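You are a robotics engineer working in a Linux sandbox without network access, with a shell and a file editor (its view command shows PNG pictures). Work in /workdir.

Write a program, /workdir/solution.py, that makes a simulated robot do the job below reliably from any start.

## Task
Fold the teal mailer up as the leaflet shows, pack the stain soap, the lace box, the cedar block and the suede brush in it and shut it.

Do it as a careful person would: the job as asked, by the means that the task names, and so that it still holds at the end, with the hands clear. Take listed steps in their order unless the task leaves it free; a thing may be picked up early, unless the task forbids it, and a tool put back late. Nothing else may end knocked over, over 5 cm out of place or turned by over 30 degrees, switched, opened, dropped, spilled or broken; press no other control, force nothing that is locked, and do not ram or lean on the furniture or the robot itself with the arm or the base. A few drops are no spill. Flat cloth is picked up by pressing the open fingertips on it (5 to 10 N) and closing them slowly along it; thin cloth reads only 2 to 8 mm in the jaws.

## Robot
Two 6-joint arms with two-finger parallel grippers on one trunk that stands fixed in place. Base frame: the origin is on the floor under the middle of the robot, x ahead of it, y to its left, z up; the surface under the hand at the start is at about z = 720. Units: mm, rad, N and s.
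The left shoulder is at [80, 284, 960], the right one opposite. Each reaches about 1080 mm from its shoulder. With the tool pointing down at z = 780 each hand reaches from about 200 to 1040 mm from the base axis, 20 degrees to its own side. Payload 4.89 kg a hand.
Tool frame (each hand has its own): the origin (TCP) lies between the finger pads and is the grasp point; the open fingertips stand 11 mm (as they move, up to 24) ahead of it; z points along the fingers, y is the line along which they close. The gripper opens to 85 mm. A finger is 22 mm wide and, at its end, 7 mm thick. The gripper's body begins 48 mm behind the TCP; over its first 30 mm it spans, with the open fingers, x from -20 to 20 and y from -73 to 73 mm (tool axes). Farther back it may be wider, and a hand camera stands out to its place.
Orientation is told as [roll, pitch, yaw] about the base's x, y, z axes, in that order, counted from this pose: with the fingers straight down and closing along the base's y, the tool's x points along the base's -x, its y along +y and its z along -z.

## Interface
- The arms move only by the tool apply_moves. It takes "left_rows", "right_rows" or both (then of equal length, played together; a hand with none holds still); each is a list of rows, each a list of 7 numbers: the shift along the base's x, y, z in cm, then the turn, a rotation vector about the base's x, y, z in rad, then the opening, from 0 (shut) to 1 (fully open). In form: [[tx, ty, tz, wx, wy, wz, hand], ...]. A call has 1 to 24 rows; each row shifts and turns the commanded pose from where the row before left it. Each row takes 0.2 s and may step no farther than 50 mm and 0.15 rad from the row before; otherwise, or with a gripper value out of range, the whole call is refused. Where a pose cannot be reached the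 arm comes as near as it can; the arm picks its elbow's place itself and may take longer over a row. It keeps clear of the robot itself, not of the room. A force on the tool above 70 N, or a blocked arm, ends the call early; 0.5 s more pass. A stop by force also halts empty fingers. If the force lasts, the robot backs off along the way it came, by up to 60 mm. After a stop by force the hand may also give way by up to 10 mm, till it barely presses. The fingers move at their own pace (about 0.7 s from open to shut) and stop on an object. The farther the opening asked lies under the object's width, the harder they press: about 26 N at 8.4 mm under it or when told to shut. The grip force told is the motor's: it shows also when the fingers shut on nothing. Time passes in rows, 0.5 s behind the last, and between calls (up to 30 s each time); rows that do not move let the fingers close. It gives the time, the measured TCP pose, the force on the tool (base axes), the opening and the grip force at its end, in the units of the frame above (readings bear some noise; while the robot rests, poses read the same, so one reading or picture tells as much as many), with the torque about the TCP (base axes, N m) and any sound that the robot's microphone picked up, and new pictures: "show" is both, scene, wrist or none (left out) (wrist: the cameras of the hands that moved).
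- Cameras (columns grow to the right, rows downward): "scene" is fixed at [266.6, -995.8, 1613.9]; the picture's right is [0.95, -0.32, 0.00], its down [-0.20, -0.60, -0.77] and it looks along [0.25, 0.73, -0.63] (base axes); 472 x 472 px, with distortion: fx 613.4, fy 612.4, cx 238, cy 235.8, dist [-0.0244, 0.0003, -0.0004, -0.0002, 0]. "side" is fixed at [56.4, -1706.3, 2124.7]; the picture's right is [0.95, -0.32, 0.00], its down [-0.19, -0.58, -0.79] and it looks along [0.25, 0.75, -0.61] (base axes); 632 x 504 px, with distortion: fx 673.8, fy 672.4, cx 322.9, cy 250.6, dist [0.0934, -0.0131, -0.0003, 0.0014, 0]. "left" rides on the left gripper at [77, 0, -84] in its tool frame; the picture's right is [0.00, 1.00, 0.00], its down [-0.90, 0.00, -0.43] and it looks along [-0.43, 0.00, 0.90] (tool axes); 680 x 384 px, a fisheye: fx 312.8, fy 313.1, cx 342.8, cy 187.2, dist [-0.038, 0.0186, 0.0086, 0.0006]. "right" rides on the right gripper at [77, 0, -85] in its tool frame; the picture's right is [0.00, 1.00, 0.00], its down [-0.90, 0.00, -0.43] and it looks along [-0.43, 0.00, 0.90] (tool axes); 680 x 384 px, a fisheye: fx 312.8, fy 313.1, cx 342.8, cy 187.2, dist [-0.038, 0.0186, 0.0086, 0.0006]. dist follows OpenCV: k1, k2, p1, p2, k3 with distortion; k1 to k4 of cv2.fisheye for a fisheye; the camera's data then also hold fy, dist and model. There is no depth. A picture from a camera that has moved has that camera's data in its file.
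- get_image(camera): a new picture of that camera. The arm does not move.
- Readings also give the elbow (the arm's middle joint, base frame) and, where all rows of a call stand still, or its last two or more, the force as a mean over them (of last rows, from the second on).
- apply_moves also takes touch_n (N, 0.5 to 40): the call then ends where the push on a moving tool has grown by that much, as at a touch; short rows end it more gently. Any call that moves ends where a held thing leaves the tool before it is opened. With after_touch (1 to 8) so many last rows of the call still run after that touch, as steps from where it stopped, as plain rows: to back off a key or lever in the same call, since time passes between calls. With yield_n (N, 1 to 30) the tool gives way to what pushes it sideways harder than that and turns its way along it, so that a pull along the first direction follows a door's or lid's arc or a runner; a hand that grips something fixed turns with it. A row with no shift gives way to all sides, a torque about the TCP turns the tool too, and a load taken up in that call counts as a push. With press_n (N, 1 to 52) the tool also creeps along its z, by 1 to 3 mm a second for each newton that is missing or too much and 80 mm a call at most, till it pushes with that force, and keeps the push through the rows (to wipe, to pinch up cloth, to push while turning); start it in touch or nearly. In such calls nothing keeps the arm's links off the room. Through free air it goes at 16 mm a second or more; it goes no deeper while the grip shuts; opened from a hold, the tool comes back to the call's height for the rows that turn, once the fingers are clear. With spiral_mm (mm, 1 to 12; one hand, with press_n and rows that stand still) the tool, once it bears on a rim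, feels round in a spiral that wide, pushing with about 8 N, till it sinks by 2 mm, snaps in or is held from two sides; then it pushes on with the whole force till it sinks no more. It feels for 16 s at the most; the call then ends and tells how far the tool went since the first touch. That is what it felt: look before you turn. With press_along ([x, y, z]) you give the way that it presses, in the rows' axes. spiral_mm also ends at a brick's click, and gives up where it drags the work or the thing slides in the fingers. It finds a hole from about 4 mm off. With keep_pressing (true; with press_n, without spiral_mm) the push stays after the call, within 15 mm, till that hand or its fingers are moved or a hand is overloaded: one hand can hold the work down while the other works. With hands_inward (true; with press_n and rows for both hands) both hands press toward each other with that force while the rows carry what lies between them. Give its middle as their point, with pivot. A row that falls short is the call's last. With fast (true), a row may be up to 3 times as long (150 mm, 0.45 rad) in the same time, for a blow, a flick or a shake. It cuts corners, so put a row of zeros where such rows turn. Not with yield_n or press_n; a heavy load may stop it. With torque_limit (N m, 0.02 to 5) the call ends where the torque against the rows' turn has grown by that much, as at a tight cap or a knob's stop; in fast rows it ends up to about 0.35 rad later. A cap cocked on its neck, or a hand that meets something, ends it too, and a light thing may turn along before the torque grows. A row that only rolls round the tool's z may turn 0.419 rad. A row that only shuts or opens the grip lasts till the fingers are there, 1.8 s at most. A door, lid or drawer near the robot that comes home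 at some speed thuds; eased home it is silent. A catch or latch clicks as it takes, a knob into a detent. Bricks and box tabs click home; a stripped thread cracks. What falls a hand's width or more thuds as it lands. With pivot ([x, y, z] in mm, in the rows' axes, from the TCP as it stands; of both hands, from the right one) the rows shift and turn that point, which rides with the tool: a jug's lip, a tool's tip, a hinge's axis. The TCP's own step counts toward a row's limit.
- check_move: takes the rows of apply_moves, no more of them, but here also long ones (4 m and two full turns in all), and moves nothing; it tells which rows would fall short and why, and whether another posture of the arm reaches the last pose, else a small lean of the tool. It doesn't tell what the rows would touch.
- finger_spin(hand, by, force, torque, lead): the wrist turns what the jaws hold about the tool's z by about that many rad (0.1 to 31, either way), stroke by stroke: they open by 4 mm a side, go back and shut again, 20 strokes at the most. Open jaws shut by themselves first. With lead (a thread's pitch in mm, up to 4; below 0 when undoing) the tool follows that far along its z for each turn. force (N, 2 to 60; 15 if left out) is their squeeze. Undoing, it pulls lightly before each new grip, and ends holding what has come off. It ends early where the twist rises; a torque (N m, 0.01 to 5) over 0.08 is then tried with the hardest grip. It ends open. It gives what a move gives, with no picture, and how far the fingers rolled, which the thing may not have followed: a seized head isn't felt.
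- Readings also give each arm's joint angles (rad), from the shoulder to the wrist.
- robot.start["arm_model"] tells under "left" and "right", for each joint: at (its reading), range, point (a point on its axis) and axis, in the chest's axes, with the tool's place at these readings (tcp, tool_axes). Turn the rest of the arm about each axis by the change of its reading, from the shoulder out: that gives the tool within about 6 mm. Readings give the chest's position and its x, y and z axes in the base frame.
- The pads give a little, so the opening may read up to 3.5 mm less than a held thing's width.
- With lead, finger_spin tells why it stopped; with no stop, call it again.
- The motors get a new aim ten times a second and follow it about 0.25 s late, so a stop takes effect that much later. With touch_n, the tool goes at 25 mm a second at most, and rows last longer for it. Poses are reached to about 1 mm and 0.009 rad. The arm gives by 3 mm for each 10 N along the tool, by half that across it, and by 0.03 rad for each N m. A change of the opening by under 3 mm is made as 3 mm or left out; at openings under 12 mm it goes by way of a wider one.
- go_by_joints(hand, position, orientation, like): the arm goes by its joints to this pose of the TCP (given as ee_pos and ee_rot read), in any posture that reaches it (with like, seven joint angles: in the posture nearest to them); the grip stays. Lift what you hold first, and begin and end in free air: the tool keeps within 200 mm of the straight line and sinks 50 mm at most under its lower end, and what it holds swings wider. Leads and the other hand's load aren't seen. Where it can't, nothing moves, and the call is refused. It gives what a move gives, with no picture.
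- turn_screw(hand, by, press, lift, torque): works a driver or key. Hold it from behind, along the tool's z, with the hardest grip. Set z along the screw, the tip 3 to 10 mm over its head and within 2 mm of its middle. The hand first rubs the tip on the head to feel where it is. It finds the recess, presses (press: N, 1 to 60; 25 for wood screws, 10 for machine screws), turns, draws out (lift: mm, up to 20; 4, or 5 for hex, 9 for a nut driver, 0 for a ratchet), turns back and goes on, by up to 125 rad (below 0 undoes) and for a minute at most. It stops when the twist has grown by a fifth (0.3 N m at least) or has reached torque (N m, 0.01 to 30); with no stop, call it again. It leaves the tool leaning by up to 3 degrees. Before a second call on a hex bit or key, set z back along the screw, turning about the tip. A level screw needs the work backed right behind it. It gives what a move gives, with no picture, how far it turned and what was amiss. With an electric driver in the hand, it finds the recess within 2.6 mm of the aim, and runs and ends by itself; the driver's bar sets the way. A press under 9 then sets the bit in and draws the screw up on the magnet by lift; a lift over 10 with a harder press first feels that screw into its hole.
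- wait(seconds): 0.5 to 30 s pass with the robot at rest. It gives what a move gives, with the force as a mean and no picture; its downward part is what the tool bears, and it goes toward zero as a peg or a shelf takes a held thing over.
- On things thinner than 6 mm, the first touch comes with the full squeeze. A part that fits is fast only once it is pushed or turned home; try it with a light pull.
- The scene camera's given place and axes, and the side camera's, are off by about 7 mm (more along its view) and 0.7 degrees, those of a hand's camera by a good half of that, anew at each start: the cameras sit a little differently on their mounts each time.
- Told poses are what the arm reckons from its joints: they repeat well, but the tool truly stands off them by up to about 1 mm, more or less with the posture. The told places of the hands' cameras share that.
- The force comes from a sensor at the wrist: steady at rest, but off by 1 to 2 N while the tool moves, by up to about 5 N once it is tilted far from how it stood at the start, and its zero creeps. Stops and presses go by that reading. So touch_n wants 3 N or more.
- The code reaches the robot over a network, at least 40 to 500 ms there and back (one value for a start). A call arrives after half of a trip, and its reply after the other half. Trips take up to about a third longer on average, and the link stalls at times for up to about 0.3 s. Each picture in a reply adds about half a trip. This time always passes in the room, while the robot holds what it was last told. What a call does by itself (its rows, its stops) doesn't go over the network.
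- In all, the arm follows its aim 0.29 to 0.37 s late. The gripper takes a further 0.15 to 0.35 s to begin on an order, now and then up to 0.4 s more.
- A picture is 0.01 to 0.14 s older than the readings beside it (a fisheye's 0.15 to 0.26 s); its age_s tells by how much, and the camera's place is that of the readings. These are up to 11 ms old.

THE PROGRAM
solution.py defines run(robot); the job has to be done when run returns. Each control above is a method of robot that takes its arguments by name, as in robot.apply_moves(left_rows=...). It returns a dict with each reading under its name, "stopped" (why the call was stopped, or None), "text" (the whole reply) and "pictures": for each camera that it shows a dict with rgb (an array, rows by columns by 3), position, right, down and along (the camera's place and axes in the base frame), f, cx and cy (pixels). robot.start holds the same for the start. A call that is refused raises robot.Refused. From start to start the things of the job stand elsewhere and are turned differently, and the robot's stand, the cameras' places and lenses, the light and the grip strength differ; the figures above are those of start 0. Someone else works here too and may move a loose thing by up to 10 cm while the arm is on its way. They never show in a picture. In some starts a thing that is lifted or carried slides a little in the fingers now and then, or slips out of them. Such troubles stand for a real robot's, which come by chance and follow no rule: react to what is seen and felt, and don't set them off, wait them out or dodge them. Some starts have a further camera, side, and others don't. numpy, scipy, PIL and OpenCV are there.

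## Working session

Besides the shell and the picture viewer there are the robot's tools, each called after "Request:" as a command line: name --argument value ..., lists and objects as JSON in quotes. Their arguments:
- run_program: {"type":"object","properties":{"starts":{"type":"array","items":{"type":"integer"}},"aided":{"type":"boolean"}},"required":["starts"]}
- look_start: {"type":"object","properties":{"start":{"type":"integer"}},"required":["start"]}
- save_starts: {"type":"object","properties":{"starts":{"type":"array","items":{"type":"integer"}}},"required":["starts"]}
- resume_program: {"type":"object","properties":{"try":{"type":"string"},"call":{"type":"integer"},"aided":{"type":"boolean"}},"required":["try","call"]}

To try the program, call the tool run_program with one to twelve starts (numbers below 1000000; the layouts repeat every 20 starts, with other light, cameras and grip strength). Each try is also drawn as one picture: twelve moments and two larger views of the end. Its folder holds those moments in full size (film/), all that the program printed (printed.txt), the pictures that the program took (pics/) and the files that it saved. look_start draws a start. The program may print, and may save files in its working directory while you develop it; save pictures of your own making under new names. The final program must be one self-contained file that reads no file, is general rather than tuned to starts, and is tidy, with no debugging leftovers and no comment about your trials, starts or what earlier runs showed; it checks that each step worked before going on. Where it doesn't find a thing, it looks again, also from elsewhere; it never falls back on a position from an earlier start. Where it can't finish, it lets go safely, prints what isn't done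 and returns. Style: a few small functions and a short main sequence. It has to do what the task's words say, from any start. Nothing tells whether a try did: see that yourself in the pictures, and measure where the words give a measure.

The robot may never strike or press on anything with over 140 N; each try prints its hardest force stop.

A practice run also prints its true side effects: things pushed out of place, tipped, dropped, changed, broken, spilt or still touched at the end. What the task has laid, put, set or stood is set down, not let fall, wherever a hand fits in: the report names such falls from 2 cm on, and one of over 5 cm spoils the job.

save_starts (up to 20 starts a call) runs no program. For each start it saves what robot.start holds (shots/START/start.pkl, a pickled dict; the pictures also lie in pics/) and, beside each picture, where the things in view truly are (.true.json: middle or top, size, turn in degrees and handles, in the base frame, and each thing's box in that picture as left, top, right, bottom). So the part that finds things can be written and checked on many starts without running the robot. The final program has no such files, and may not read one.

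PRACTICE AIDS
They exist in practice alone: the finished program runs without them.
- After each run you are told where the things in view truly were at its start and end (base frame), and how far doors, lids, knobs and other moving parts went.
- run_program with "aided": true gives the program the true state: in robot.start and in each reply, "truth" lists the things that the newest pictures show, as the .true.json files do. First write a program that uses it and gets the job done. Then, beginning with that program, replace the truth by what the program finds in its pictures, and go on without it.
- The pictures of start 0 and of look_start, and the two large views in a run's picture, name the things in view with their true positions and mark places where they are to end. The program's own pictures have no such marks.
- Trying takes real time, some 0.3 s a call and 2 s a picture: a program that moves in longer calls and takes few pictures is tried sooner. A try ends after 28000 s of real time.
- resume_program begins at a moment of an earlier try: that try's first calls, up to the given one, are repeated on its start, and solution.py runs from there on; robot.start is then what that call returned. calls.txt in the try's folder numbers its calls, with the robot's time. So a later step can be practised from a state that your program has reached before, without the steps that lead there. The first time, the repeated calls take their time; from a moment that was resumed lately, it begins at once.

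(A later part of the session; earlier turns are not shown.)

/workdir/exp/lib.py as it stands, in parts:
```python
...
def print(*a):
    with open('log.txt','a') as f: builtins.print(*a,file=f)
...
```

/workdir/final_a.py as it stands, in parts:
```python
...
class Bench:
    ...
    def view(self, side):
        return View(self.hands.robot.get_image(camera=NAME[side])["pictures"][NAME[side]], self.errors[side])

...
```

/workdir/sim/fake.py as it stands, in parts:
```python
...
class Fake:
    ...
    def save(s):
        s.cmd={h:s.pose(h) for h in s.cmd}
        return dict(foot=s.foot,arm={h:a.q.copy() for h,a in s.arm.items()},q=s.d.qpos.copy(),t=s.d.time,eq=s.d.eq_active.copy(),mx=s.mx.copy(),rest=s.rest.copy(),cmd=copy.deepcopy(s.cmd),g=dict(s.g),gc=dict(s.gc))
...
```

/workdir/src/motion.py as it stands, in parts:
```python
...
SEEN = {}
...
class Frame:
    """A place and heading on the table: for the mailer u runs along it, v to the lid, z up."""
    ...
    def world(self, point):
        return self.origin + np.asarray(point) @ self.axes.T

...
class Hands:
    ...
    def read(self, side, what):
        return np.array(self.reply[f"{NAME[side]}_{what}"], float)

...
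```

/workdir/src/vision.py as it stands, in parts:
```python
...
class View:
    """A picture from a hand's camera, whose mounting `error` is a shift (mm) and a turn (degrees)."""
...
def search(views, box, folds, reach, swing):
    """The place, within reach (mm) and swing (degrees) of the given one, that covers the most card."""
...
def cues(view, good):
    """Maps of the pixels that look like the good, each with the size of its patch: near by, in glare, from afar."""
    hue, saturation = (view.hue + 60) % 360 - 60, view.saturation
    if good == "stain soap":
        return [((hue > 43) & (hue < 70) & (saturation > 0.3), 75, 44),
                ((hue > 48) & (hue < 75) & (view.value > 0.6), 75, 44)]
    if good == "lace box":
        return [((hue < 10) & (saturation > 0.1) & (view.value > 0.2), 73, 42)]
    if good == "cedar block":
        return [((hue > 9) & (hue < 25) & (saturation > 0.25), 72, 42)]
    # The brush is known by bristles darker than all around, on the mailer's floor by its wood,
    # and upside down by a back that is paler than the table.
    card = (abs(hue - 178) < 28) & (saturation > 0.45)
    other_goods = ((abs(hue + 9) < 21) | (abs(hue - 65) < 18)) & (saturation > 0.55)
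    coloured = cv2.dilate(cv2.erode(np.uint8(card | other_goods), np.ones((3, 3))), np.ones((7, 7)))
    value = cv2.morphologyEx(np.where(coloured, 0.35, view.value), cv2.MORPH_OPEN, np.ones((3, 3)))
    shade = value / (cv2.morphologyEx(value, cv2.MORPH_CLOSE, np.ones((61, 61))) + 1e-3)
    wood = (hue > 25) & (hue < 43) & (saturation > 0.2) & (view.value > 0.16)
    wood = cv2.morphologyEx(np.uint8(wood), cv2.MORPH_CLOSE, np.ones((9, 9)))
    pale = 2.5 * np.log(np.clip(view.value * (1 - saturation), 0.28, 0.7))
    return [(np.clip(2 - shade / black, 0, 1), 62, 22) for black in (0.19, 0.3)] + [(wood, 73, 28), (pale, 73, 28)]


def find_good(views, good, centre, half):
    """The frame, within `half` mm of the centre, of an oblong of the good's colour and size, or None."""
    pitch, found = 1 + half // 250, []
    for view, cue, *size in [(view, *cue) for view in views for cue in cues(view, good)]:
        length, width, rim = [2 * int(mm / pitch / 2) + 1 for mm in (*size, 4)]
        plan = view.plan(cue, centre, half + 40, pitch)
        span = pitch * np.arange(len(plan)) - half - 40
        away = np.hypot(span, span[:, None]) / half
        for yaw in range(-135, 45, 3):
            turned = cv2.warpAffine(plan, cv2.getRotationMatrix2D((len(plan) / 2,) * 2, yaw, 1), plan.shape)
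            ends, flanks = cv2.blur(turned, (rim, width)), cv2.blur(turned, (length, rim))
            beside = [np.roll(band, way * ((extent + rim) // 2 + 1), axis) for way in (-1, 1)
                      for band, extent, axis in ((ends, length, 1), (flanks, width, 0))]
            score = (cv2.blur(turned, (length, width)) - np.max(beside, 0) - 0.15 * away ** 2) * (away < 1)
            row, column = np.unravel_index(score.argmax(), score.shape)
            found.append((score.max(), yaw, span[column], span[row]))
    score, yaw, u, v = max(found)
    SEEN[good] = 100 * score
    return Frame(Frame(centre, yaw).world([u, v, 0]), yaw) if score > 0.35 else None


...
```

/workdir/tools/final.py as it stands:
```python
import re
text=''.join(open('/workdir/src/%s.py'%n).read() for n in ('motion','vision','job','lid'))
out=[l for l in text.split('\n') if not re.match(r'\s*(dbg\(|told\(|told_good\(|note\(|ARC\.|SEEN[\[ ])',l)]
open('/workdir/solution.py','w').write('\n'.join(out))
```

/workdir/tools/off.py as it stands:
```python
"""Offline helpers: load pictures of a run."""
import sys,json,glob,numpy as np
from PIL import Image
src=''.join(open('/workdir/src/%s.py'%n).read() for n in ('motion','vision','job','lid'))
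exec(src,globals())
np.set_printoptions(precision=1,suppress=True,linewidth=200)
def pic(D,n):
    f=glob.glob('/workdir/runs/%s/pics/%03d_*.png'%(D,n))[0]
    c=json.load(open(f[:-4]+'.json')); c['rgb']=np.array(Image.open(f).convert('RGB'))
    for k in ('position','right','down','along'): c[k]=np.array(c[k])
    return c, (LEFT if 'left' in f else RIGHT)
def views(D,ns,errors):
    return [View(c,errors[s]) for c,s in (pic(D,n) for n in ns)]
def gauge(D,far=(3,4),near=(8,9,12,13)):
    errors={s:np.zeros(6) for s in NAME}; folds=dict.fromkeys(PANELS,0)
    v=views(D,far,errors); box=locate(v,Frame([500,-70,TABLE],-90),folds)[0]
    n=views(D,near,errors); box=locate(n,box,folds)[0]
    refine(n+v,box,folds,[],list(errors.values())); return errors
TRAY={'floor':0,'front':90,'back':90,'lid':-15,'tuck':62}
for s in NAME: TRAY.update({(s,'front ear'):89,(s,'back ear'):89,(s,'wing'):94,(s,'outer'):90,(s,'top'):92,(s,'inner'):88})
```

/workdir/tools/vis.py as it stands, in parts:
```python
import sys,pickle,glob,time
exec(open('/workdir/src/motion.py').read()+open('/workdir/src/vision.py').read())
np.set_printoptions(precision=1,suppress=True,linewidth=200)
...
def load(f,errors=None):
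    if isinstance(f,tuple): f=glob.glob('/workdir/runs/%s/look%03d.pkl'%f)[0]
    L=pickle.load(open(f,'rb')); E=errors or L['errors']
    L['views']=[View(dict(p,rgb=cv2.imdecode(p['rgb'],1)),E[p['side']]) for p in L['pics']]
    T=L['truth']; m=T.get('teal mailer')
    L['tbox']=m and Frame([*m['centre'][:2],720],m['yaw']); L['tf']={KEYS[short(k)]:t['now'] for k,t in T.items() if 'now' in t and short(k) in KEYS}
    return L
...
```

```bash
cd /workdir; cp src/vision_v10.py src/vision.py; python3 - <<'E'
p='/workdir/src/vision.py'; s=open(p).read()
def rep(a,b):
    global s
    assert s.count(a)==1,a
    s=s.replace(a,b)
rep('''    # The brush is known by bristles darker''','''    if good == "overturned brush":
        return [(2.5 * np.log(np.clip(view.value * (1 - saturation), 0.28, 0.7)), 73, 28)]
    # The brush is known by bristles darker''')
rep('''    return Frame(Frame(centre, yaw).world([u, v, 0]), yaw) if score > 0.35 else None
''','''    if score > 0.35:
        return Frame(Frame(centre, yaw).world([u, v, 0]), yaw)
    return find_good(views, "overturned brush", centre, half) if good == "suede brush" else None
''')
open(p,'w').write(s)
E
./mk d1
```

```text
(no output)
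```

Request:
run_program --starts '[120,121,123,124,126,129]' --aided true

```text
start 120: the program ran to its end; ended at 1003 s after 628 calls; force stops 0; side effects: cedar block was dropped, not set down; cedar block was let fall 7 cm into its place; picture: runs/060_start120/film.png
truly, at the start (base frame, mm): teal mailer middle [518.0, -115.0, 721.0], turned -133.0 degrees; stain soap middle [448.0, 165.0, 738.0], turned -85.0 degrees; teal mailer inside top [521.0, -118.0, 723.0], turned -133.0 degrees; lace box middle [522.0, 176.0, 737.0], turned -91.0 degrees; cedar block middle [596.0, 170.0, 737.0], turned -85.0 degrees; suede brush middle [670.0, 180.0, 737.0], turned -91.0 degrees; teal mailer back wall middle [585.0, -176.0, 721.0], turned to -0.0 degrees (shut 90.0, open 0.0); teal mailer right back ear middle [501.0, -265.0, 721.0], turned to 0.0 degrees (shut 90.0, open 0.0); teal mailer right outer wall middle [432.0, -209.0, 721.0], turned to 0.0 degrees (shut 90.0, open 0.0); teal mailer right wall top middle [410.0, -233.0, 721.0], turned to 0.0 degrees (shut 90.0, open 0.0); teal mailer right lid wing middle [578.0, -317.0, 721.0], turned to 0.0 degrees (shut 90.0, open 0.0); teal mailer lid middle [650.0, -236.0, 721.0], turned to 0.0 degrees (shut 90.0, open 0.0); teal mailer right inner wall middle [389.0, -256.0, 721.0], turned to 0.0 degrees (shut 90.0, open 0.0); teal mailer front wall middle [452.0, -54.0, 721.0], turned to 0.0 degrees (shut 90.0, open 0.0); goods board middle [559.0, 173.0, 724.0], turned -88.0 degrees; teal mailer right front ear middle [370.0, -145.0, 721.0], turned to -0.0 degrees (shut 90.0, open 0.0)
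truly, at the end (base frame, mm): teal mailer middle [559.0, -203.0, 721.0], turned -91.0 degrees; stain soap middle [589.0, -235.0, 732.0], turned -77.0 degrees; teal mailer inside top [563.0, -203.0, 723.0], turned -91.0 degrees; lace box middle [530.0, -243.0, 731.0], turned -92.0 degrees; cedar block middle [532.0, -166.0, 731.0], turned -92.0 degrees; suede brush middle [581.0, -159.0, 741.0], turned -149.0 degrees; teal mailer lid middle [560.0, -203.0, 777.0], turned to 90.9 degrees (shut 90.0, open 0.0); teal mailer front wall middle [497.0, -202.0, 750.0], turned to 89.1 degrees (shut 90.0, open 0.0); teal mailer tuck flap middle [500.0, -202.0, 749.0], turned to 88.6 degrees (shut 90.0, open 0.0); teal mailer right wall top middle [558.0, -298.0, 780.0], turned to 90.4 degrees (shut 90.0, open 0.0); teal mailer left wall top middle [561.0, -108.0, 779.0], turned to 93.0 degrees (shut 90.0, open 0.0); teal mailer right lid wing middle [558.0, -288.0, 756.0], turned to 95.0 degrees (shut 90.0, open 0.0); teal mailer left lid wing middle [560.0, -118.0, 756.0], turned to 94.6 degrees (shut 90.0, open 0.0); teal mailer right front ear middle [523.0, -298.0, 750.0], turned to 89.5 degrees (shut 90.0, open 0.0); teal mailer right inner wall middle [558.0, -295.0, 751.0], turned to 88.9 degrees (shut 90.0, open 0.0); teal mailer left front ear middle [526.0, -108.0, 750.0], turned to 89.5 degrees (shut 90.0, open 0.0)
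truly, parts that move: teal mailer back wall turns from 90 (shut) to 0 (open) degrees: -0 at the start, -0 to 136.8 on the way, 91.3 at the end; teal mailer right back ear turns from 90 (shut) to 0 (open) degrees: 0 at the start, -3.4 to 156.2 on the way, 89.6 at the end; teal mailer right outer wall turns from 90 (shut) to 0 (open) degrees: 0 at the start, 0 to 90.6 on the way, 89.5 at the end; teal mailer right wall top turns from 90 (shut) to 0 (open) degrees: 0 at the start, 0 to 91.9 on the way, 90.4 at the end; teal mailer right lid wing turns from 90 (shut) to 0 (open) degrees: 0 at the start, 0 to 168.3 on the way, 95 at the end; teal mailer lid turns from 90 (shut) to 0 (open) degrees: 0 at the start, -36.6 to 91 on the way, 90.9 at the end; teal mailer right inner wall turns from 90 (shut) to 0 (open) degrees: 0 at the start, 0 to 137.5 on the way, 88.9 at the end; teal mailer front wall turns from 90 (shut) to 0 (open) degrees: 0 at the start, 0 to 133.3 on the way, 89.1 at the end
pack: the stain soap slipped out of the fingers
pack: the lace box slipped out of the fingers
pack: the cedar block slipped out of the fingers
pack: the cedar block slipped out of the fingers
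pack: the suede brush slipped out of the fingers
The mailer is folded, packed and shut.

start 121: the program ran to its end; ended at 1392 s after 854 calls; force stops 2, the hardest at 70 N; side effects: none; picture: runs/060_start121/film.png
truly, at the start (base frame, mm): teal mailer middle [377.0, -123.0, 721.0], turned -70.0 degrees; stain soap middle [516.0, 216.0, 738.0], turned 37.0 degrees; teal mailer inside top [381.0, -122.0, 723.0], turned -70.0 degrees; lace box middle [468.0, 272.0, 737.0], turned 31.0 degrees; cedar block middle [432.0, 338.0, 737.0], turned 37.0 degrees; suede brush middle [384.0, 394.0, 737.0], turned 31.0 degrees; teal mailer tuck flap middle [626.0, -32.0, 721.0], turned to -0.0 degrees (shut 90.0, open 0.0); goods board middle [450.0, 305.0, 724.0], turned 34.0 degrees; teal mailer lid middle [546.0, -61.0, 721.0], turned to -0.0 degrees (shut 90.0, open 0.0); leaflet middle [809.0, -153.0, 853.0], turned -92.0 degrees; teal mailer right lid wing middle [585.0, -162.0, 721.0], turned to 0.0 degrees (shut 90.0, open 0.0); teal mailer left lid wing middle [510.0, 41.0, 721.0], turned to 0.0 degrees (shut 90.0, open 0.0); teal mailer back wall middle [463.0, -92.0, 721.0], turned to -0.0 degrees (shut 90.0, open 0.0); teal mailer right back ear middle [504.0, -207.0, 721.0], turned to 0.0 degrees (shut 90.0, open 0.0); teal mailer left back ear middle [419.0, 22.0, 721.0], turned to 0.0 degrees (shut 90.0, open 0.0); teal mailer right outer wall middle [422.0, -243.0, 721.0], turned to 0.0 degrees (shut 90.0, open 0.0)
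truly, at the end (base frame, mm): teal mailer middle [500.0, -161.0, 721.0], turned -91.0 degrees; stain soap middle [528.0, -200.0, 732.0], turned -78.0 degrees; teal mailer inside top [504.0, -161.0, 723.0], turned -91.0 degrees; lace box middle [479.0, -197.0, 731.0], turned 97.0 degrees; cedar block middle [475.0, -124.0, 731.0], turned 91.0 degrees; suede brush middle [533.0, -122.0, 731.0], turned -91.0 degrees; teal mailer lid middle [501.0, -161.0, 777.0], turned to 91.0 degrees (shut 90.0, open 0.0); teal mailer front wall middle [438.0, -160.0, 750.0], turned to 89.2 degrees (shut 90.0, open 0.0); teal mailer tuck flap middle [441.0, -160.0, 749.0], turned to 88.6 degrees (shut 90.0, open 0.0); teal mailer right wall top middle [498.0, -257.0, 779.0], turned to 90.9 degrees (shut 90.0, open 0.0); teal mailer left wall top middle [502.0, -66.0, 779.0], turned to 92.3 degrees (shut 90.0, open 0.0); teal mailer right lid wing middle [498.0, -246.0, 756.0], turned to 95.8 degrees (shut 90.0, open 0.0); teal mailer left lid wing middle [502.0, -76.0, 756.0], turned to 94.5 degrees (shut 90.0, open 0.0); teal mailer right front ear middle [464.0, -256.0, 750.0], turned to 89.5 degrees (shut 90.0, open 0.0); teal mailer left front ear middle [468.0, -65.0, 750.0], turned to 89.5 degrees (shut 90.0, open 0.0); teal mailer right inner wall middle [498.0, -253.0, 751.0], turned to 88.4 degrees (shut 90.0, open 0.0)
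truly, parts that move: teal mailer tuck flap turns from 90 (shut) to 0 (open) degrees: -0 at the start, -0 to 113.5 on the way, 88.6 at the end; teal mailer lid turns from 90 (shut) to 0 (open) degrees: -0 at the start, -36.7 to 91.1 on the way, 91 at the end; teal mailer right lid wing turns from 90 (shut) to 0 (open) degrees: 0 at the start, 0 to 169.1 on the way, 95.8 at the end; teal mailer left lid wing turns from 90 (shut) to 0 (open) degrees: 0 at the start, -0.2 to 167.3 on the way, 94.5 at the end; teal mailer back wall turns from 90 (shut) to 0 (open) degrees: -0 at the start, -0 to 137.9 on the way, 91.3 at the end; teal mailer right back ear turns from 90 (shut) to 0 (open) degrees: 0 at the start, -5.1 to 158.1 on the way, 89.6 at the end; teal mailer left back ear turns from 90 (shut) to 0 (open) degrees: 0 at the start, -5.1 to 157.3 on the way, 89.5 at the end; teal mailer right outer wall turns from 90 (shut) to 0 (open) degrees: 0 at the start, 0 to 90.6 on the way, 89.5 at the end
pack: the stain soap slipped out of the fingers
pack: the lace box slipped out of the fingers
pack: the cedar block slipped out of the fingers
pack: the cedar block stayed behind
pack: the cedar block stayed behind
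pack: there is no room for the fingers beside the cedar block
pack: the suede brush slipped out of the fingers
The mailer is folded, packed and shut.

start 123: the program ran to its end; ended at 1378 s after 865 calls; force stops 1, the hardest at 70 N; side effects: none; picture: runs/060_start123/film.png
truly, at the start (base frame, mm): teal mailer middle [408.0, -33.0, 721.0], turned -117.0 degrees; stain soap middle [382.0, 301.0, 738.0], turned -2.0 degrees; teal mailer inside top [411.0, -35.0, 723.0], turned -117.0 degrees; lace box middle [381.0, 375.0, 737.0], turned -8.0 degrees; cedar block middle [396.0, 448.0, 737.0], turned -2.0 degrees; suede brush middle [395.0, 522.0, 737.0], turned -8.0 degrees; teal mailer left back ear middle [543.0, 34.0, 721.0], turned to 0.0 degrees (shut 90.0, open 0.0); teal mailer left lid wing middle [618.0, -20.0, 721.0], turned to 0.0 degrees (shut 90.0, open 0.0); teal mailer back wall middle [488.0, -75.0, 721.0], turned to -0.0 degrees (shut 90.0, open 0.0); leaflet middle [793.0, -45.0, 853.0], turned -91.0 degrees; teal mailer left outer wall middle [467.0, 80.0, 721.0], turned to 0.0 degrees (shut 90.0, open 0.0); teal mailer lid middle [567.0, -116.0, 721.0], turned to 0.0 degrees (shut 90.0, open 0.0); goods board middle [388.0, 412.0, 724.0], turned -5.0 degrees; teal mailer left wall top middle [481.0, 109.0, 721.0], turned to 0.0 degrees (shut 90.0, open 0.0); teal mailer left inner wall middle [496.0, 137.0, 721.0], turned to 0.0 degrees (shut 90.0, open 0.0); teal mailer tuck flap middle [643.0, -155.0, 721.0], turned to -0.0 degrees (shut 90.0, open 0.0)
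truly, at the end (base frame, mm): 
truly, parts that move: teal mailer left back ear turns from 90 (shut) to 0 (open) degrees: 0 at the start, -4.7 to 157.9 on the way, 89.5 at the end; teal mailer left lid wing turns from 90 (shut) to 0 (open) degrees: 0 at the start, -0.5 to 166.3 on the way, 91.5 at the end; teal mailer back wall turns from 90 (shut) to 0 (open) degrees: -0 at the start, -0 to 137.7 on the way, 89.6 at the end; teal mailer left outer wall turns from 90 (shut) to 0 (open) degrees: 0 at the start, 0 to 90.4 on the way, 89.5 at the end; teal mailer lid turns from 90 (shut) to 0 (open) degrees: 0 at the start, -35.7 to 17.2 on the way, -18.3 at the end; teal mailer left wall top turns from 90 (shut) to 0 (open) degrees: 0 at the start, -0.4 to 91.5 on the way, 90.2 at the end; teal mailer left inner wall turns from 90 (shut) to 0 (open) degrees: 0 at the start, 0 to 129.6 on the way, 89.1 at the end; teal mailer tuck flap turns from 90 (shut) to 0 (open) degrees: -0 at the start, -0 to 112.6 on the way, 53.4 at the end
pack: the stain soap slipped out of the fingers
pack: the lace box slipped out of the fingers
pack: stopped in row 14 (left hand): the force on the tool passed its limit at 70 N (the readings are from after the stop); the commanded pose is now the measured one
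pack: no hold on the mailer
pack: the cedar block slipped out of the fingers
pack: the suede brush slipped out of the fingers
pack: the suede brush is not where it was
pack: the suede brush is not where it was
pack: the suede brush is not where it was
pack: the suede brush is not where it was
pack: the suede brush is not where it was
pack: the suede brush is not where it was
pack: the suede brush is not where it was
pack: the suede brush is not where it was
Stopped: the suede brush cannot be packed. Not done: pack the suede brush, shut the lid.

start 124: the program ran to its end; ended at 1316 s after 823 calls; force stops 0; side effects: none; picture: runs/060_start124/film.png
truly, at the start (base frame, mm): teal mailer middle [430.0, -71.0, 721.0], turned -84.0 degrees; stain soap middle [700.0, 313.0, 738.0], turned 115.0 degrees; teal mailer inside top [434.0, -71.0, 723.0], turned -84.0 degrees; lace box middle [635.0, 278.0, 737.0], turned 109.0 degrees; cedar block middle [563.0, 258.0, 737.0], turned 115.0 degrees; suede brush middle [498.0, 222.0, 737.0], turned 109.0 degrees; teal mailer lid middle [609.0, -52.0, 721.0], turned to 0.0 degrees (shut 90.0, open 0.0); teal mailer tuck flap middle [693.0, -43.0, 721.0], turned to -0.0 degrees (shut 90.0, open 0.0); teal mailer right lid wing middle [622.0, -160.0, 721.0], turned to 0.0 degrees (shut 90.0, open 0.0); teal mailer back wall middle [520.0, -61.0, 721.0], turned to -0.0 degrees (shut 90.0, open 0.0); teal mailer right back ear middle [532.0, -183.0, 721.0], turned to 0.0 degrees (shut 90.0, open 0.0); teal mailer left lid wing middle [598.0, 56.0, 721.0], turned to 0.0 degrees (shut 90.0, open 0.0); goods board middle [599.0, 268.0, 724.0], turned 112.0 degrees; teal mailer left back ear middle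 [506.0, 60.0, 721.0], turned to 0.0 degrees (shut 90.0, open 0.0); teal mailer right outer wall middle [444.0, -198.0, 721.0], turned to 0.0 degrees (shut 90.0, open 0.0); leaflet middle [910.0, 47.0, 853.0], turned -98.0 degrees
truly, at the end (base frame, mm): teal mailer middle [569.0, -151.0, 721.0], turned -94.0 degrees; stain soap middle [594.0, -189.0, 732.0], turned -94.0 degrees; teal mailer inside top [573.0, -151.0, 723.0], turned -94.0 degrees; lace box middle [540.0, -186.0, 731.0], turned -94.0 degrees; cedar block middle [535.0, 55.0, 740.0], turned -74.0 degrees; suede brush middle [498.0, 222.0, 737.0], turned 109.0 degrees; teal mailer left lid wing middle [635.0, -69.0, 844.0], turned to 93.0 degrees (shut 90.0, open 0.0); teal mailer left wall top middle [575.0, -56.0, 779.0], turned to 91.2 degrees (shut 90.0, open 0.0); teal mailer tuck flap middle [653.0, -156.0, 914.0], turned to 53.8 degrees (shut 90.0, open 0.0); teal mailer left front ear middle [541.0, -54.0, 749.0], turned to 89.5 degrees (shut 90.0, open 0.0); teal mailer left outer wall middle [575.0, -53.0, 751.0], turned to 89.5 degrees (shut 90.0, open 0.0); teal mailer left inner wall middle [575.0, -60.0, 751.0], turned to 88.1 degrees (shut 90.0, open 0.0); teal mailer left back ear middle [609.0, -58.0, 749.0], turned to 89.5 degrees (shut 90.0, open 0.0); teal mailer lid middle [649.0, -156.0, 836.0], turned to -18.1 degrees (shut 90.0, open 0.0); teal mailer front wall middle [507.0, -147.0, 750.0], turned to 89.5 degrees (shut 90.0, open 0.0); teal mailer back wall middle [630.0, -155.0, 751.0], turned to 89.8 degrees (shut 90.0, open 0.0)
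truly, parts that move: teal mailer lid turns from 90 (shut) to 0 (open) degrees: 0 at the start, -35.8 to 17.2 on the way, -18.1 at the end; teal mailer tuck flap turns from 90 (shut) to 0 (open) degrees: -0 at the start, -0 to 112.6 on the way, 53.8 at the end; teal mailer right lid wing turns from 90 (shut) to 0 (open) degrees: 0 at the start, 0 to 166.7 on the way, 94.5 at the end; teal mailer back wall turns from 90 (shut) to 0 (open) degrees: -0 at the start, -0 to 137.3 on the way, 89.8 at the end; teal mailer right back ear turns from 90 (shut) to 0 (open) degrees: 0 at the start, -4.1 to 156.9 on the way, 89.5 at the end; teal mailer left lid wing turns from 90 (shut) to 0 (open) degrees: 0 at the start, -0.6 to 168 on the way, 93 at the end; teal mailer left back ear turns from 90 (shut) to 0 (open) degrees: 0 at the start, -4.1 to 158.9 on the way, 89.5 at the end; teal mailer right outer wall turns from 90 (shut) to 0 (open) degrees: 0 at the start, 0 to 90.5 on the way, 89.5 at the end
pack: the stain soap slipped out of the fingers
pack: the lace box slipped out of the fingers
pack: the cedar block slipped out of the fingers
pack: there is no room for the fingers beside the cedar block
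pack: the cedar block stayed behind
pack: the cedar block stayed behind
pack: the cedar block does not lie still
pack: the cedar block stayed behind
pack: the cedar block stayed behind
pack: the cedar block stayed behind
Stopped: the cedar block cannot be packed. Not done: pack the cedar block, pack the suede brush, shut the lid.

start 126: the program ran to its end; ended at 1269 s after 642 calls; force stops 0; side effects: none; picture: runs/060_start126/film.png
truly, at the start (base frame, mm): teal mailer middle [641.0, -176.0, 721.0], turned -93.0 degrees; stain soap middle [678.0, 164.0, 738.0], turned 19.0 degrees; teal mailer inside top [645.0, -176.0, 723.0], turned -93.0 degrees; lace box middle [649.0, 233.0, 737.0], turned 13.0 degrees; cedar block middle [636.0, 306.0, 737.0], turned 19.0 degrees; suede brush middle [608.0, 375.0, 737.0], turned 13.0 degrees; goods board middle [643.0, 269.0, 724.0], turned 16.0 degrees; teal mailer front wall middle [551.0, -172.0, 721.0], turned to 0.0 degrees (shut 90.0, open 0.0); teal mailer left front ear middle [557.0, -50.0, 721.0], turned to -0.0 degrees (shut 90.0, open 0.0); teal mailer right front ear middle [546.0, -294.0, 721.0], turned to -0.0 degrees (shut 90.0, open 0.0); teal mailer left outer wall middle [647.0, -48.0, 721.0], turned to 0.0 degrees (shut 90.0, open 0.0); teal mailer right outer wall middle [635.0, -303.0, 721.0], turned to 0.0 degrees (shut 90.0, open 0.0); teal mailer left wall top middle [648.0, -16.0, 721.0], turned to 0.0 degrees (shut 90.0, open 0.0); teal mailer back wall middle [731.0, -180.0, 721.0], turned to -0.0 degrees (shut 90.0, open 0.0); teal mailer right wall top middle [634.0, -335.0, 721.0], turned to 0.0 degrees (shut 90.0, open 0.0); teal mailer left inner wall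 middle [650.0, 16.0, 721.0], turned to 0.0 degrees (shut 90.0, open 0.0)
truly, at the end (base frame, mm): teal mailer middle [557.0, -212.0, 721.0], turned -90.0 degrees; stain soap middle [589.0, -252.0, 732.0], turned -79.0 degrees; teal mailer inside top [561.0, -212.0, 723.0], turned -90.0 degrees; lace box middle [532.0, -250.0, 731.0], turned 89.0 degrees; cedar block middle [578.0, -171.0, 731.0], turned -87.0 degrees; suede brush middle [585.0, -195.0, 749.0], turned -84.0 degrees; teal mailer lid middle [558.0, -212.0, 777.0], turned to 90.9 degrees (shut 90.0, open 0.0); teal mailer front wall middle [495.0, -212.0, 750.0], turned to 89.1 degrees (shut 90.0, open 0.0); teal mailer tuck flap middle [498.0, -212.0, 749.0], turned to 88.6 degrees (shut 90.0, open 0.0); teal mailer left wall top middle [558.0, -117.0, 780.0], turned to 89.7 degrees (shut 90.0, open 0.0); teal mailer right wall top middle [557.0, -308.0, 780.0], turned to 88.9 degrees (shut 90.0, open 0.0); teal mailer left lid wing middle [557.0, -127.0, 756.0], turned to 94.1 degrees (shut 90.0, open 0.0); teal mailer right lid wing middle [557.0, -297.0, 756.0], turned to 96.3 degrees (shut 90.0, open 0.0); teal mailer left front ear middle [523.0, -117.0, 750.0], turned to 89.5 degrees (shut 90.0, open 0.0); teal mailer right front ear middle [522.0, -307.0, 750.0], turned to 89.5 degrees (shut 90.0, open 0.0); teal mailer left inner wall middle [558.0, -121.0, 751.0], turned to 89.6 degrees (shut 90.0, open 0.0)
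truly, parts that move: teal mailer front wall turns from 90 (shut) to 0 (open) degrees: 0 at the start, 0 to 134.3 on the way, 89.1 at the end; teal mailer left front ear turns from 90 (shut) to 0 (open) degrees: -0 at the start, -0.3 to 159.9 on the way, 89.5 at the end; teal mailer right front ear turns from 90 (shut) to 0 (open) degrees: -0 at the start, -0.3 to 160.4 on the way, 89.5 at the end; teal mailer left outer wall turns from 90 (shut) to 0 (open) degrees: 0 at the start, 0 to 90.4 on the way, 89.5 at the end; teal mailer right outer wall turns from 90 (shut) to 0 (open) degrees: 0 at the start, 0 to 90.5 on the way, 89.5 at the end; teal mailer left wall top turns from 90 (shut) to 0 (open) degrees: 0 at the start, -0.4 to 91.5 on the way, 89.7 at the end; teal mailer back wall turns from 90 (shut) to 0 (open) degrees: -0 at the start, -0 to 138.2 on the way, 91.3 at the end; teal mailer right wall top turns from 90 (shut) to 0 (open) degrees: 0 at the start, 0 to 90.5 on the way, 88.9 at the end
pack: the stain soap slipped out of the fingers
pack: the lace box slipped out of the fingers
pack: the cedar block slipped out of the fingers
pack: the suede brush slipped out of the fingers
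The mailer is folded, packed and shut.

start 129: the program ran to its end; ended at 1558 s after 748 calls; force stops 0; side effects: cedar block was dropped, not set down; cedar block was let fall 6 cm into its place; picture: runs/060_start129/film.png
truly, at the start (base frame, mm): teal mailer middle [347.0, -114.0, 721.0], turned -76.0 degrees; stain soap middle [332.0, 294.0, 738.0], turned -105.0 degrees; teal mailer inside top [351.0, -113.0, 723.0], turned -76.0 degrees; lace box middle [405.0, 278.0, 737.0], turned -111.0 degrees; cedar block middle [472.0, 247.0, 737.0], turned -105.0 degrees; suede brush middle [545.0, 232.0, 737.0], turned -111.0 degrees; leaflet middle [757.0, -22.0, 853.0], turned -82.0 degrees; teal mailer tuck flap middle [604.0, -51.0, 721.0], turned to -0.0 degrees (shut 90.0, open 0.0); teal mailer lid middle [522.0, -71.0, 721.0], turned to -0.0 degrees (shut 90.0, open 0.0); teal mailer left lid wing middle [497.0, 34.0, 721.0], turned to 0.0 degrees (shut 90.0, open 0.0); teal mailer back wall middle [436.0, -92.0, 721.0], turned to -0.0 degrees (shut 90.0, open 0.0); teal mailer right lid wing middle [549.0, -176.0, 721.0], turned to 0.0 degrees (shut 90.0, open 0.0); teal mailer left back ear middle [405.0, 26.0, 721.0], turned to 0.0 degrees (shut 90.0, open 0.0); teal mailer right back ear middle [463.0, -211.0, 721.0], turned to 0.0 degrees (shut 90.0, open 0.0); teal mailer left outer wall middle [317.0, 10.0, 721.0], turned to 0.0 degrees (shut 90.0, open 0.0); teal mailer left wall top middle [309.0, 41.0, 721.0], turned to 0.0 degrees (shut 90.0, open 0.0)
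truly, at the end (base frame, mm): teal mailer middle [485.0, -145.0, 721.0], turned -91.0 degrees; stain soap middle [522.0, -183.0, 732.0], turned -91.0 degrees; teal mailer inside top [489.0, -145.0, 723.0], turned -91.0 degrees; lace box middle [459.0, -183.0, 731.0], turned -92.0 degrees; cedar block middle [463.0, -105.0, 731.0], turned 86.0 degrees; suede brush middle [523.0, -109.0, 731.0], turned -91.0 degrees; teal mailer lid middle [485.0, -145.0, 777.0], turned to 91.0 degrees (shut 90.0, open 0.0); teal mailer front wall middle [423.0, -144.0, 750.0], turned to 89.2 degrees (shut 90.0, open 0.0); teal mailer tuck flap middle [426.0, -144.0, 749.0], turned to 88.6 degrees (shut 90.0, open 0.0); teal mailer right wall top middle [483.0, -240.0, 780.0], turned to 89.8 degrees (shut 90.0, open 0.0); teal mailer left wall top middle [486.0, -49.0, 780.0], turned to 89.6 degrees (shut 90.0, open 0.0); teal mailer right lid wing middle [483.0, -229.0, 756.0], turned to 95.7 degrees (shut 90.0, open 0.0); teal mailer left lid wing middle [486.0, -59.0, 756.0], turned to 93.8 degrees (shut 90.0, open 0.0); teal mailer right front ear middle [449.0, -239.0, 750.0], turned to 89.5 degrees (shut 90.0, open 0.0); teal mailer left front ear middle [452.0, -49.0, 750.0], turned to 89.5 degrees (shut 90.0, open 0.0); teal mailer right inner wall middle [483.0, -236.0, 751.0], turned to 89.5 degrees (shut 90.0, open 0.0)
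truly, parts that move: teal mailer tuck flap turns from 90 (shut) to 0 (open) degrees: -0 at the start, -0 to 112.9 on the way, 88.6 at the end; teal mailer lid turns from 90 (shut) to 0 (open) degrees: -0 at the start, -35.6 to 91.1 on the way, 91 at the end; teal mailer left lid wing turns from 90 (shut) to 0 (open) degrees: 0 at the start, 0 to 164.6 on the way, 93.8 at the end; teal mailer back wall turns from 90 (shut) to 0 (open) degrees: -0 at the start, -0 to 137.9 on the way, 91.3 at the end; teal mailer right lid wing turns from 90 (shut) to 0 (open) degrees: 0 at the start, 0 to 168.2 on the way, 95.7 at the end; teal mailer left back ear turns from 90 (shut) to 0 (open) degrees: 0 at the start, -5 to 156.5 on the way, 89.5 at the end; teal mailer right back ear turns from 90 (shut) to 0 (open) degrees: 0 at the start, -5 to 157.3 on the way, 89.6 at the end; teal mailer left outer wall turns from 90 (shut) to 0 (open) degrees: 0 at the start, 0 to 90.4 on the way, 89.5 at the end
pack: the stain soap slipped out of the fingers
pack: the lace box stayed behind
pack: the lace box slipped out of the fingers
pack: the cedar block slipped out of the fingers
pack: the suede brush slipped out of the fingers
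The mailer is folded, packed and shut.
```

```bash
cd /workdir; python3 tools/final.py; python3 -m py_compile solution.py; grep -c Dropper solution.py
```

```text
0
```

```bash
cd /workdir; f(){ G="$2" W=96 ./lg 060 $1 | awk '/DROP/{p=1} p' | sed 's/|r .*//; s/ F\[.*//' ; }; f 123 'DROP|wiped|STOP.*force|FAILED|(lace|suede).*h=0' | sed -n '5,34p' | uniq -f3; echo; f 121 'DROP|STOP.*force|cedar.*h=0|surface|FAILED' | sed -n '/DROP cedar/,/DROP suede/p' | uniq -f3 | head -24; grep -h 'passed its limit' runs/060_start121/log.txt | cut -c1-70; echo; f 124 'DROP|cedar.*h=|surface|lifted' | sed -n '/DROP cedar/,$p' | tail -7
```

```text
DROP lace box row 6
 FAILED the lace box slipped out of the fingers t=686 |l [35 -26 61]
 lace #27 h=0 sc 42 at [-69 -21] -80 err [14.2 0.7] -81 z757
 wiped t=711 |l [-93 -32 70]
 wiped t=722 |l [-89 -33 70]
 lace #29 h=0 sc 42 at [-68 -21] -86 err [14.4 -0.6] -86 z757
 STOP t=741 stopped in row 14 (left hand): the force on the tool passed its limit at 70 N (the r
 FAILED stopped in row 14 (left hand): the force on the tool passed its limit t=741 |l [-69 -27 
 lace #31 h=0 sc 43 at [-68 -22] -85 err [14.1 -0.6] -86 z758
 wiped t=766 |l [-94 -32 70]
 wiped t=777 |l [-89 -32 69]
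 lace #33 h=0 sc 43 at [-68 -20] -88 err [15.1 -0.5] -88 z757
 FAILED no hold on the mailer t=808 |l [-69 -20 50]
 lace #35 h=0 sc 49 at [-70 -22] -86 err [15.4 -2.3] -86 z758
 wiped t=834 |l [-94 -32 71]
 wiped t=847 |l [-14 -32 52]
 lace #37 h=0 sc 89 at [-6 -37] 1 err [0.6 -0.4] 1 z731
 lace #39 h=0 sc 87 at [36 -25] 1 err [0.8 -1.1] 1 z731
DROP cedar block row 4
 FAILED the cedar block slipped out of the fingers t=925 |l [-38 -25 58]
DROP suede brush row 5
 FAILED the suede brush slipped out of the fingers t=1022 |l [-39 22 55]
 suede#57 h=0 NOT SEEN [506.0, 52.0, 760.0]
 suede#59 h=0 sc 62 at [-118 -5] 48 err [12.4 -3.6] 5 z760
 wiped t=1057 |l [-92 -33 69]
 wiped t=1070 |l [-16 -32 53]
 suede#61 h=0 NOT SEEN [553.0, 81.0, 728.0]
 suede#63 h=0 sc 8 at [-154 26] 87 err [2.6 -1.6] -1 z728

DROP cedar block row 5
 FAILED the cedar block slipped out of the fingers t=779 |l [-37 -25 58]
 cedar#34 h=0 NOT SEEN [518.0, -20.0, 728.0]
 cedar#36 h=0 sc 91 at [-140 11] -67 err [-4.4 -0.9] -2 z728
 cedar#38 h=0 NOT SEEN [518.0, -20.0, 728.0]
 cedar#40 h=0 sc 89 at [-138 13] -64 err [-1.8 -1.9] 1 z728
 surface 734.6 tilt 0 span 70 t=866 |l [-141 13 15]
 FAILED the cedar block stayed behind t=869 |l [-143 12 44]
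 cedar#45 h=0 NOT SEEN [518.0, -20.0, 728.0]
 cedar#47 h=0 sc 90 at [-138 13] -67 err [-2 -1.9] -2 z728
 cedar#49 h=0 NOT SEEN [518.0, -20.0, 728.0]
 cedar#51 h=0 sc 90 at [-138 12] -64 err [-2 -1.9] 1 z728
 surface 735.0 tilt 0 span 70 t=958 |l [-141 11 15]
 FAILED the cedar block stayed behind t=961 |l [-142 12 44]
 cedar#56 h=0 NOT SEEN [518.0, -20.0, 728.0]
 cedar#58 h=0 sc 90 at [-139 11] -64 err [-2 -1.9] 1 z728
 cedar#60 h=0 NOT SEEN [518.0, -20.0, 728.0]
 cedar#62 h=0 sc 90 at [-140 11] -64 err [-2.4 -1 ] 1 z728
 surface 735.6 tilt 0 span 70 t=1044 |l [-141 11 16]
 FAILED there is no room for the fingers beside the cedar block t=1044 |l [-141 11 16]
 cedar#67 h=0 NOT SEEN [518.0, -20.0, 728.0]
 cedar#69 h=0 sc 90 at [-140 11] -64 err [-2.4 -1 ] 1 z728
 cedar#71 h=0 NOT SEEN [518.0, -20.0, 728.0]
 cedar#73 h=0 sc 90 at [-139 10] -64 err [-2 -1.9] 1 z728
   STOP t=34 stopped in row 1 (right hand): the force on the tool pass
   STOP t=41 stopped in row 1 (right hand): the force on the tool pass

 cedar#111 h=28 sc 38 at [-194 -48] 46 err [-0.4 -8.7] 26 z740
 surface 720.5 tilt 0 span 40 t=1293 |l [-194 -49 1]
 lifted 0.0N t=1296 |l [-195 -49 31]
 cedar#113 h=0 NOT SEEN [535.0, 55.0, 740.0]
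 cedar#114 h=0 NOT SEEN [535.0, 55.0, 740.0]
 cedar#115 h=0 sc 64 at [-199 -52] 19 err [-2.9 -3.4] -1 z740
Stopped: the cedar block cannot be packed. Not done: pack the cedar block, pack the suede brush, shut the lid.
```

```bash
cd /workdir; G='suede' W=80 ./lg 060 123 | sed -n '7,14p'; G=. W=130 ./lg 060 121 | sed -n '4,10p'; cat > /tmp/t3.py <<'E'
import pickle,glob,cv2,numpy as np,re
from PIL import Image
log=open('/workdir/runs/060_start123/log.txt').read()
n=int(re.search(r'suede#(\d+) h=\d\d+ NOT',log)[1]); print(n)
out=[cv2.imdecode(pickle.load(open('/workdir/runs/060_start123/look%03d.pkl'%k,'rb'))['pics'][0]['rgb'],1)[:,100:600] for k in (n-1,n)]
Image.fromarray(np.hstack(out)).save('/tmp/a.png')
E
python3 /tmp/t3.py
```

```text
 suede#57 h=0 NOT SEEN [506.0, 52.0, 760.0]
 suede#58 h=0 NOT SEEN [506.0, 52.0, 760.0]
 suede#59 h=0 sc 62 at [-118 -5] 48 err [12.4 -3.6] 5 z760
 suede#61 h=0 NOT SEEN [553.0, 81.0, 728.0]
 suede#62 h=0 NOT SEEN [553.0, 81.0, 728.0]
 suede#63 h=0 sc 8 at [-154 26] 87 err [2.6 -1.6] -1 z728
 suede#64 h=133 sc 8 at [-155 24] 90 err [0.8 -0.3] 2 z728
 suede#65 h=53 sc 19 at [-155 23] 90 err [-0.2 -0.2] 2 z728
 STOP t=34 stopped in row 1 (right hand): the force on the tool passed its limit at 70 N (the reading
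 STOP t=41 stopped in row 1 (right hand): the force on the tool passed its limit at 70 N (the reading
 pushed low 0.2 t=45 |l [-22 -120 1] F[2 -20 1] g0 |r [-8 41 7] F[2 5 43] g22 
 peeled t=58 |l [-22 -136 39] F[0 1 0] g0 |r [-8 31 7] F[2 6 43] g22 8:23/3 17:22/6 27:22/7 36:25/7 45:22/6 55:23/6
 over t=64 |l [-22 -45 36] F[0 -6 5] g0 |r [-8 31 7] F[3 7 43] g22 
look#2 t=82 n=239 at [385 -123] -71 err [-0.6 0.3] 0.0 moved [2 -4] FW=77/77
look#3 t=99 n=244 at [359 -89] -90 err [-0 -0.3] -0.2 moved [0 -1]
69
```

View /tmp/a.png

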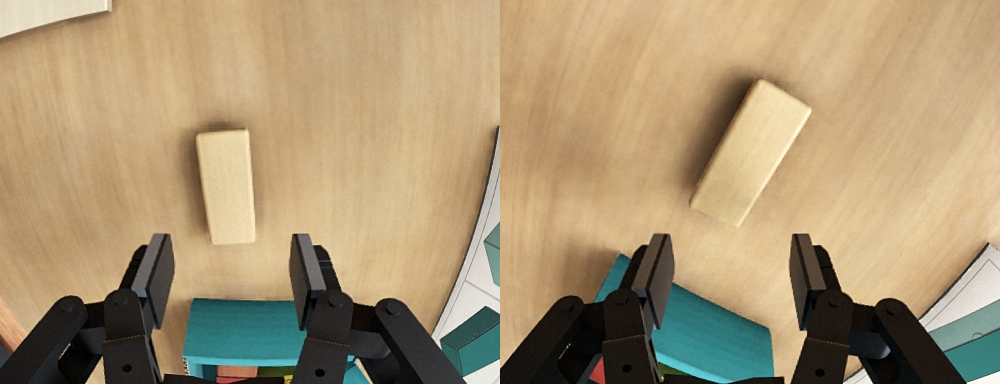

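```bash
cd /workdir; cat > /tmp/t5.py <<'E'
exec(open('/workdir/tools/off.py').read())
import pickle,os
from multiprocessing import Pool
cv2.setNumThreads(1)
C={'pale':lambda v:2.5*np.log(np.clip(v.value*(1-v.saturation),.28,.7)),'value':lambda v:4*np.log(np.clip(v.value,.5,1)),'mix':lambda v:4*np.log(np.clip(v.value*(1-v.saturation/2),.4,.85))}
def one(f):
    global cues
    L=pickle.load(open(f,'rb'))
    if L['tag']!='good' or L['good']!='suede brush': return
    t=L['truth'].get('suede brush'); vs=[View(dict(p,rgb=cv2.imdecode(p['rgb'],1)),L['errors'][p['side']]) for p in L['pics']]
    if t and t['centre'][2]>730: return
    out=[]
    for c in C.values():
        cues=lambda v,g:[(c(v),73,28)]
        r=find_good(vs,'overturned brush',L['centre'],L['half'])
        out.append((int(SEEN['overturned brush']),bool(r and t and np.linalg.norm((r.origin-t['centre'])[:2])<8)))
    there=bool(t and np.linalg.norm((np.array(t['centre'])-L['centre'])[:2])<L['half'])
    return there,L['half'],out
with Pool(4) as p: R=[r for r in p.map(one,sorted(glob.glob('/workdir/runs/0[56][90]_start123/look*.pkl'))) if r]
for i,k in enumerate(C):
    print(k,'there',sorted(o[i][0]*(1 if o[i][1] or o[i][0]<=35 else -1) for t,h,o in R if t)[:22],'absent',sorted(o[i][0] for t,h,o in R if not t)[-6:])
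E
python3 /tmp/t5.py
```

```text
pale there [-78, -75, 65, 71, 71, 71, 72, 72, 74, 74, 74, 75, 76, 76, 76, 77, 77, 77, 78, 78, 78, 78] absent [73, 73, 75, 76, 76, 76]
value there [-55, -52, 51, 51, 52, 58, 61, 61, 62, 62, 62, 62, 63, 64, 64, 64, 66, 67, 67, 67, 67, 69] absent [55, 57, 59, 60, 60, 60]
mix there [72, 74, 76, 77, 78, 83, 84, 84, 84, 84, 85, 85, 85, 85, 86, 86, 89, 90, 90, 90, 90, 90] absent [80, 82, 83, 84, 84, 85]
```

```bash
cd /workdir; grep -E 'suede#(6[6-9]|7[0-4]) ' runs/060_start123/log.txt | cut -c1-90; cat > /tmp/t6.py <<'E'
exec(open('/workdir/tools/off.py').read())
import pickle
C={'pale':lambda v:2.5*np.log(np.clip(v.value*(1-v.saturation),.28,.7)),'mix':lambda v:4*np.log(np.clip(v.value*(1-v.saturation/2),.4,.85))}
for D,n in [('060_start123',k) for k in (68,69,74,78)]+[('060_start124',113),('060_start124',115),('060_start121',36),('060_start123',27)]:
    L=pickle.load(open('/workdir/runs/%s/look%03d.pkl'%(D,n),'rb'))
    if L['tag']!='good': continue
    vs=[View(dict(p,rgb=cv2.imdecode(p['rgb'],1)),L['errors'][p['side']]) for p in L['pics']]; s=''
    for k,c in C.items():
        cues=lambda v,g:[(c(v),73,28)]
        r=find_good(vs,'overturned brush',L['centre'],L['half']); s+=' %s %d %s'%(k,SEEN['overturned brush'],r and r.origin[:2])
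    print(D,n,L['good'],L['centre'],s)
E
python3 /tmp/t6.py
```

```text
  suede#66 h=28 sc 26 at [-156   23] 90 err [-0.   0.8] 2 z728
  suede#67 h=133 sc 15 at [-203  -35] 3
  suede#68 h=53 sc 27 at [-175  -26] 36
  suede#69 h=28 NOT SEEN None
  suede#71 h=0 NOT SEEN None
  suede#72 h=0 NOT SEEN None
  suede#73 h=0 sc 14 at [-203  -36] 6
  suede#74 h=133 sc 0 at [-203  -38] 6
060_start123 68 suede brush [503.2 137.3 737. ]  pale 41 [507.9 108.2] mix 52 [508.3 109.6]
060_start123 69 suede brush [507.9 108.2 737. ]  pale 29 None mix 36 [501.1 139.1]
060_start123 74 suede brush [502.4 137.6 740. ]  pale 57 [500.4 137.7] mix 65 [500.4 137.7]
060_start123 78 suede brush [506.8 -68.5 740. ]  pale 0 None mix 1 None
060_start124 113 cedar block [ 569.6 -150.9  740. ]  pale 0 None mix 14 None
060_start124 115 cedar block [535.6  46.3 740. ]  pale 40 [490.3 177.8] mix 43 [490.8 178.2]
060_start121 36 cedar block [452.9  11.5 740. ]  pale 9 None mix 10 None
060_start123 27 lace box [489.4 -84.  740. ]  pale 3 None mix 24 None
```

```bash
cd /workdir; cat > /tmp/t6.py <<'E'
exec(open('/workdir/tools/off.py').read())
import pickle
def mk(gain,size,k):
    def c(v):
        wood=(abs(v.hue-34)<14)&(v.saturation>0.15)&(v.value>0.4)
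        pale=np.log(v.value*(1-k*v.saturation)+1e-3)
        return [(gain*np.where(wood,pale,np.median(pale[wood])),*size)]
    return c
C=[mk(5,(73,28),.5),mk(5,(77,32),.5),mk(5,(77,32),0),mk(5,(77,32),1)]
for D,n in [('060_start123',k) for k in (63,64,65,66,67,68,69,73,74)]+[('059_start123',63),('059_start123',64),('060_start123',78),('060_start124',113),('060_start121',36),('060_start121',40),('060_start123',27),('059_start120',52),('059_start120',53)]:
    L=pickle.load(open('/workdir/runs/%s/look%03d.pkl'%(D,n),'rb'))
    if L['tag']!='good': continue
    vs=[View(dict(p,rgb=cv2.imdecode(p['rgb'],1)),L['errors'][p['side']]) for p in L['pics']]; s=''
    for c in C:
        cues=lambda v,g:c(v)
        r=find_good(vs,'overturned brush',L['centre'],L['half']); s+=' |%d %s'%(SEEN['overturned brush'],r and r.origin[:2].round().astype(int))
    print(D[2:],n,L['good'][:5],s)
E
python3 /tmp/t6.py
```

```text
0_start123 63 suede  |96 [556  79] |72 [556  81] |46 [555  81] |111 [556  81]
0_start123 64 suede  |148 [553  81] |113 [552  80] |83 [552  81] |160 [552  79]
0_start123 65 suede  |106 [553  81] |71 [551  80] |50 [551  80] |104 [551  80]
0_start123 66 suede  |89 [553  82] |56 [551  82] |39 [551  82] |84 [551  81]
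0_start123 67 suede  |95 [503 137] |79 [505 140] |55 [505 140] |116 [504 140]
0_start123 68 suede  |51 [500 137] |50 [510 106] |39 [509 105] |68 [510 107]
0_start123 69 suede  |45 [501 140] |34 None |26 None |49 [454  73]
0_start123 73 suede  |98 [502 138] |79 [505 139] |54 [504 138] |115 [504 139]
0_start123 74 suede  |81 [500 138] |52 [502 137] |37 [502 138] |74 [502 137]
9_start123 63 suede  |116 [415  76] |81 [416  76] |60 [416  76] |114 [416  76]
9_start123 64 suede  |104 [414  78] |84 [419  73] |64 [419  73] |114 [419  73]
0_start123 78 suede  |4 None |5 None |5 None |13 None
0_start124 113 cedar  |9 None |10 None |8 None |24 None
0_start121 36 cedar  |13 None |11 None |8 None |23 None
0_start121 40 cedar  |29 None |21 None |20 None |28 None
0_start123 27 lace   |5 None |11 None |6 None |20 None
9_start120 52 cedar  |56 [644 223] |64 [ 540 -144] |60 [ 540 -142] |75 [667 229]
9_start120 53 cedar  |75 [631 206] |85 [631 202] |87 [ 525 -157] |125 [632 204]
```

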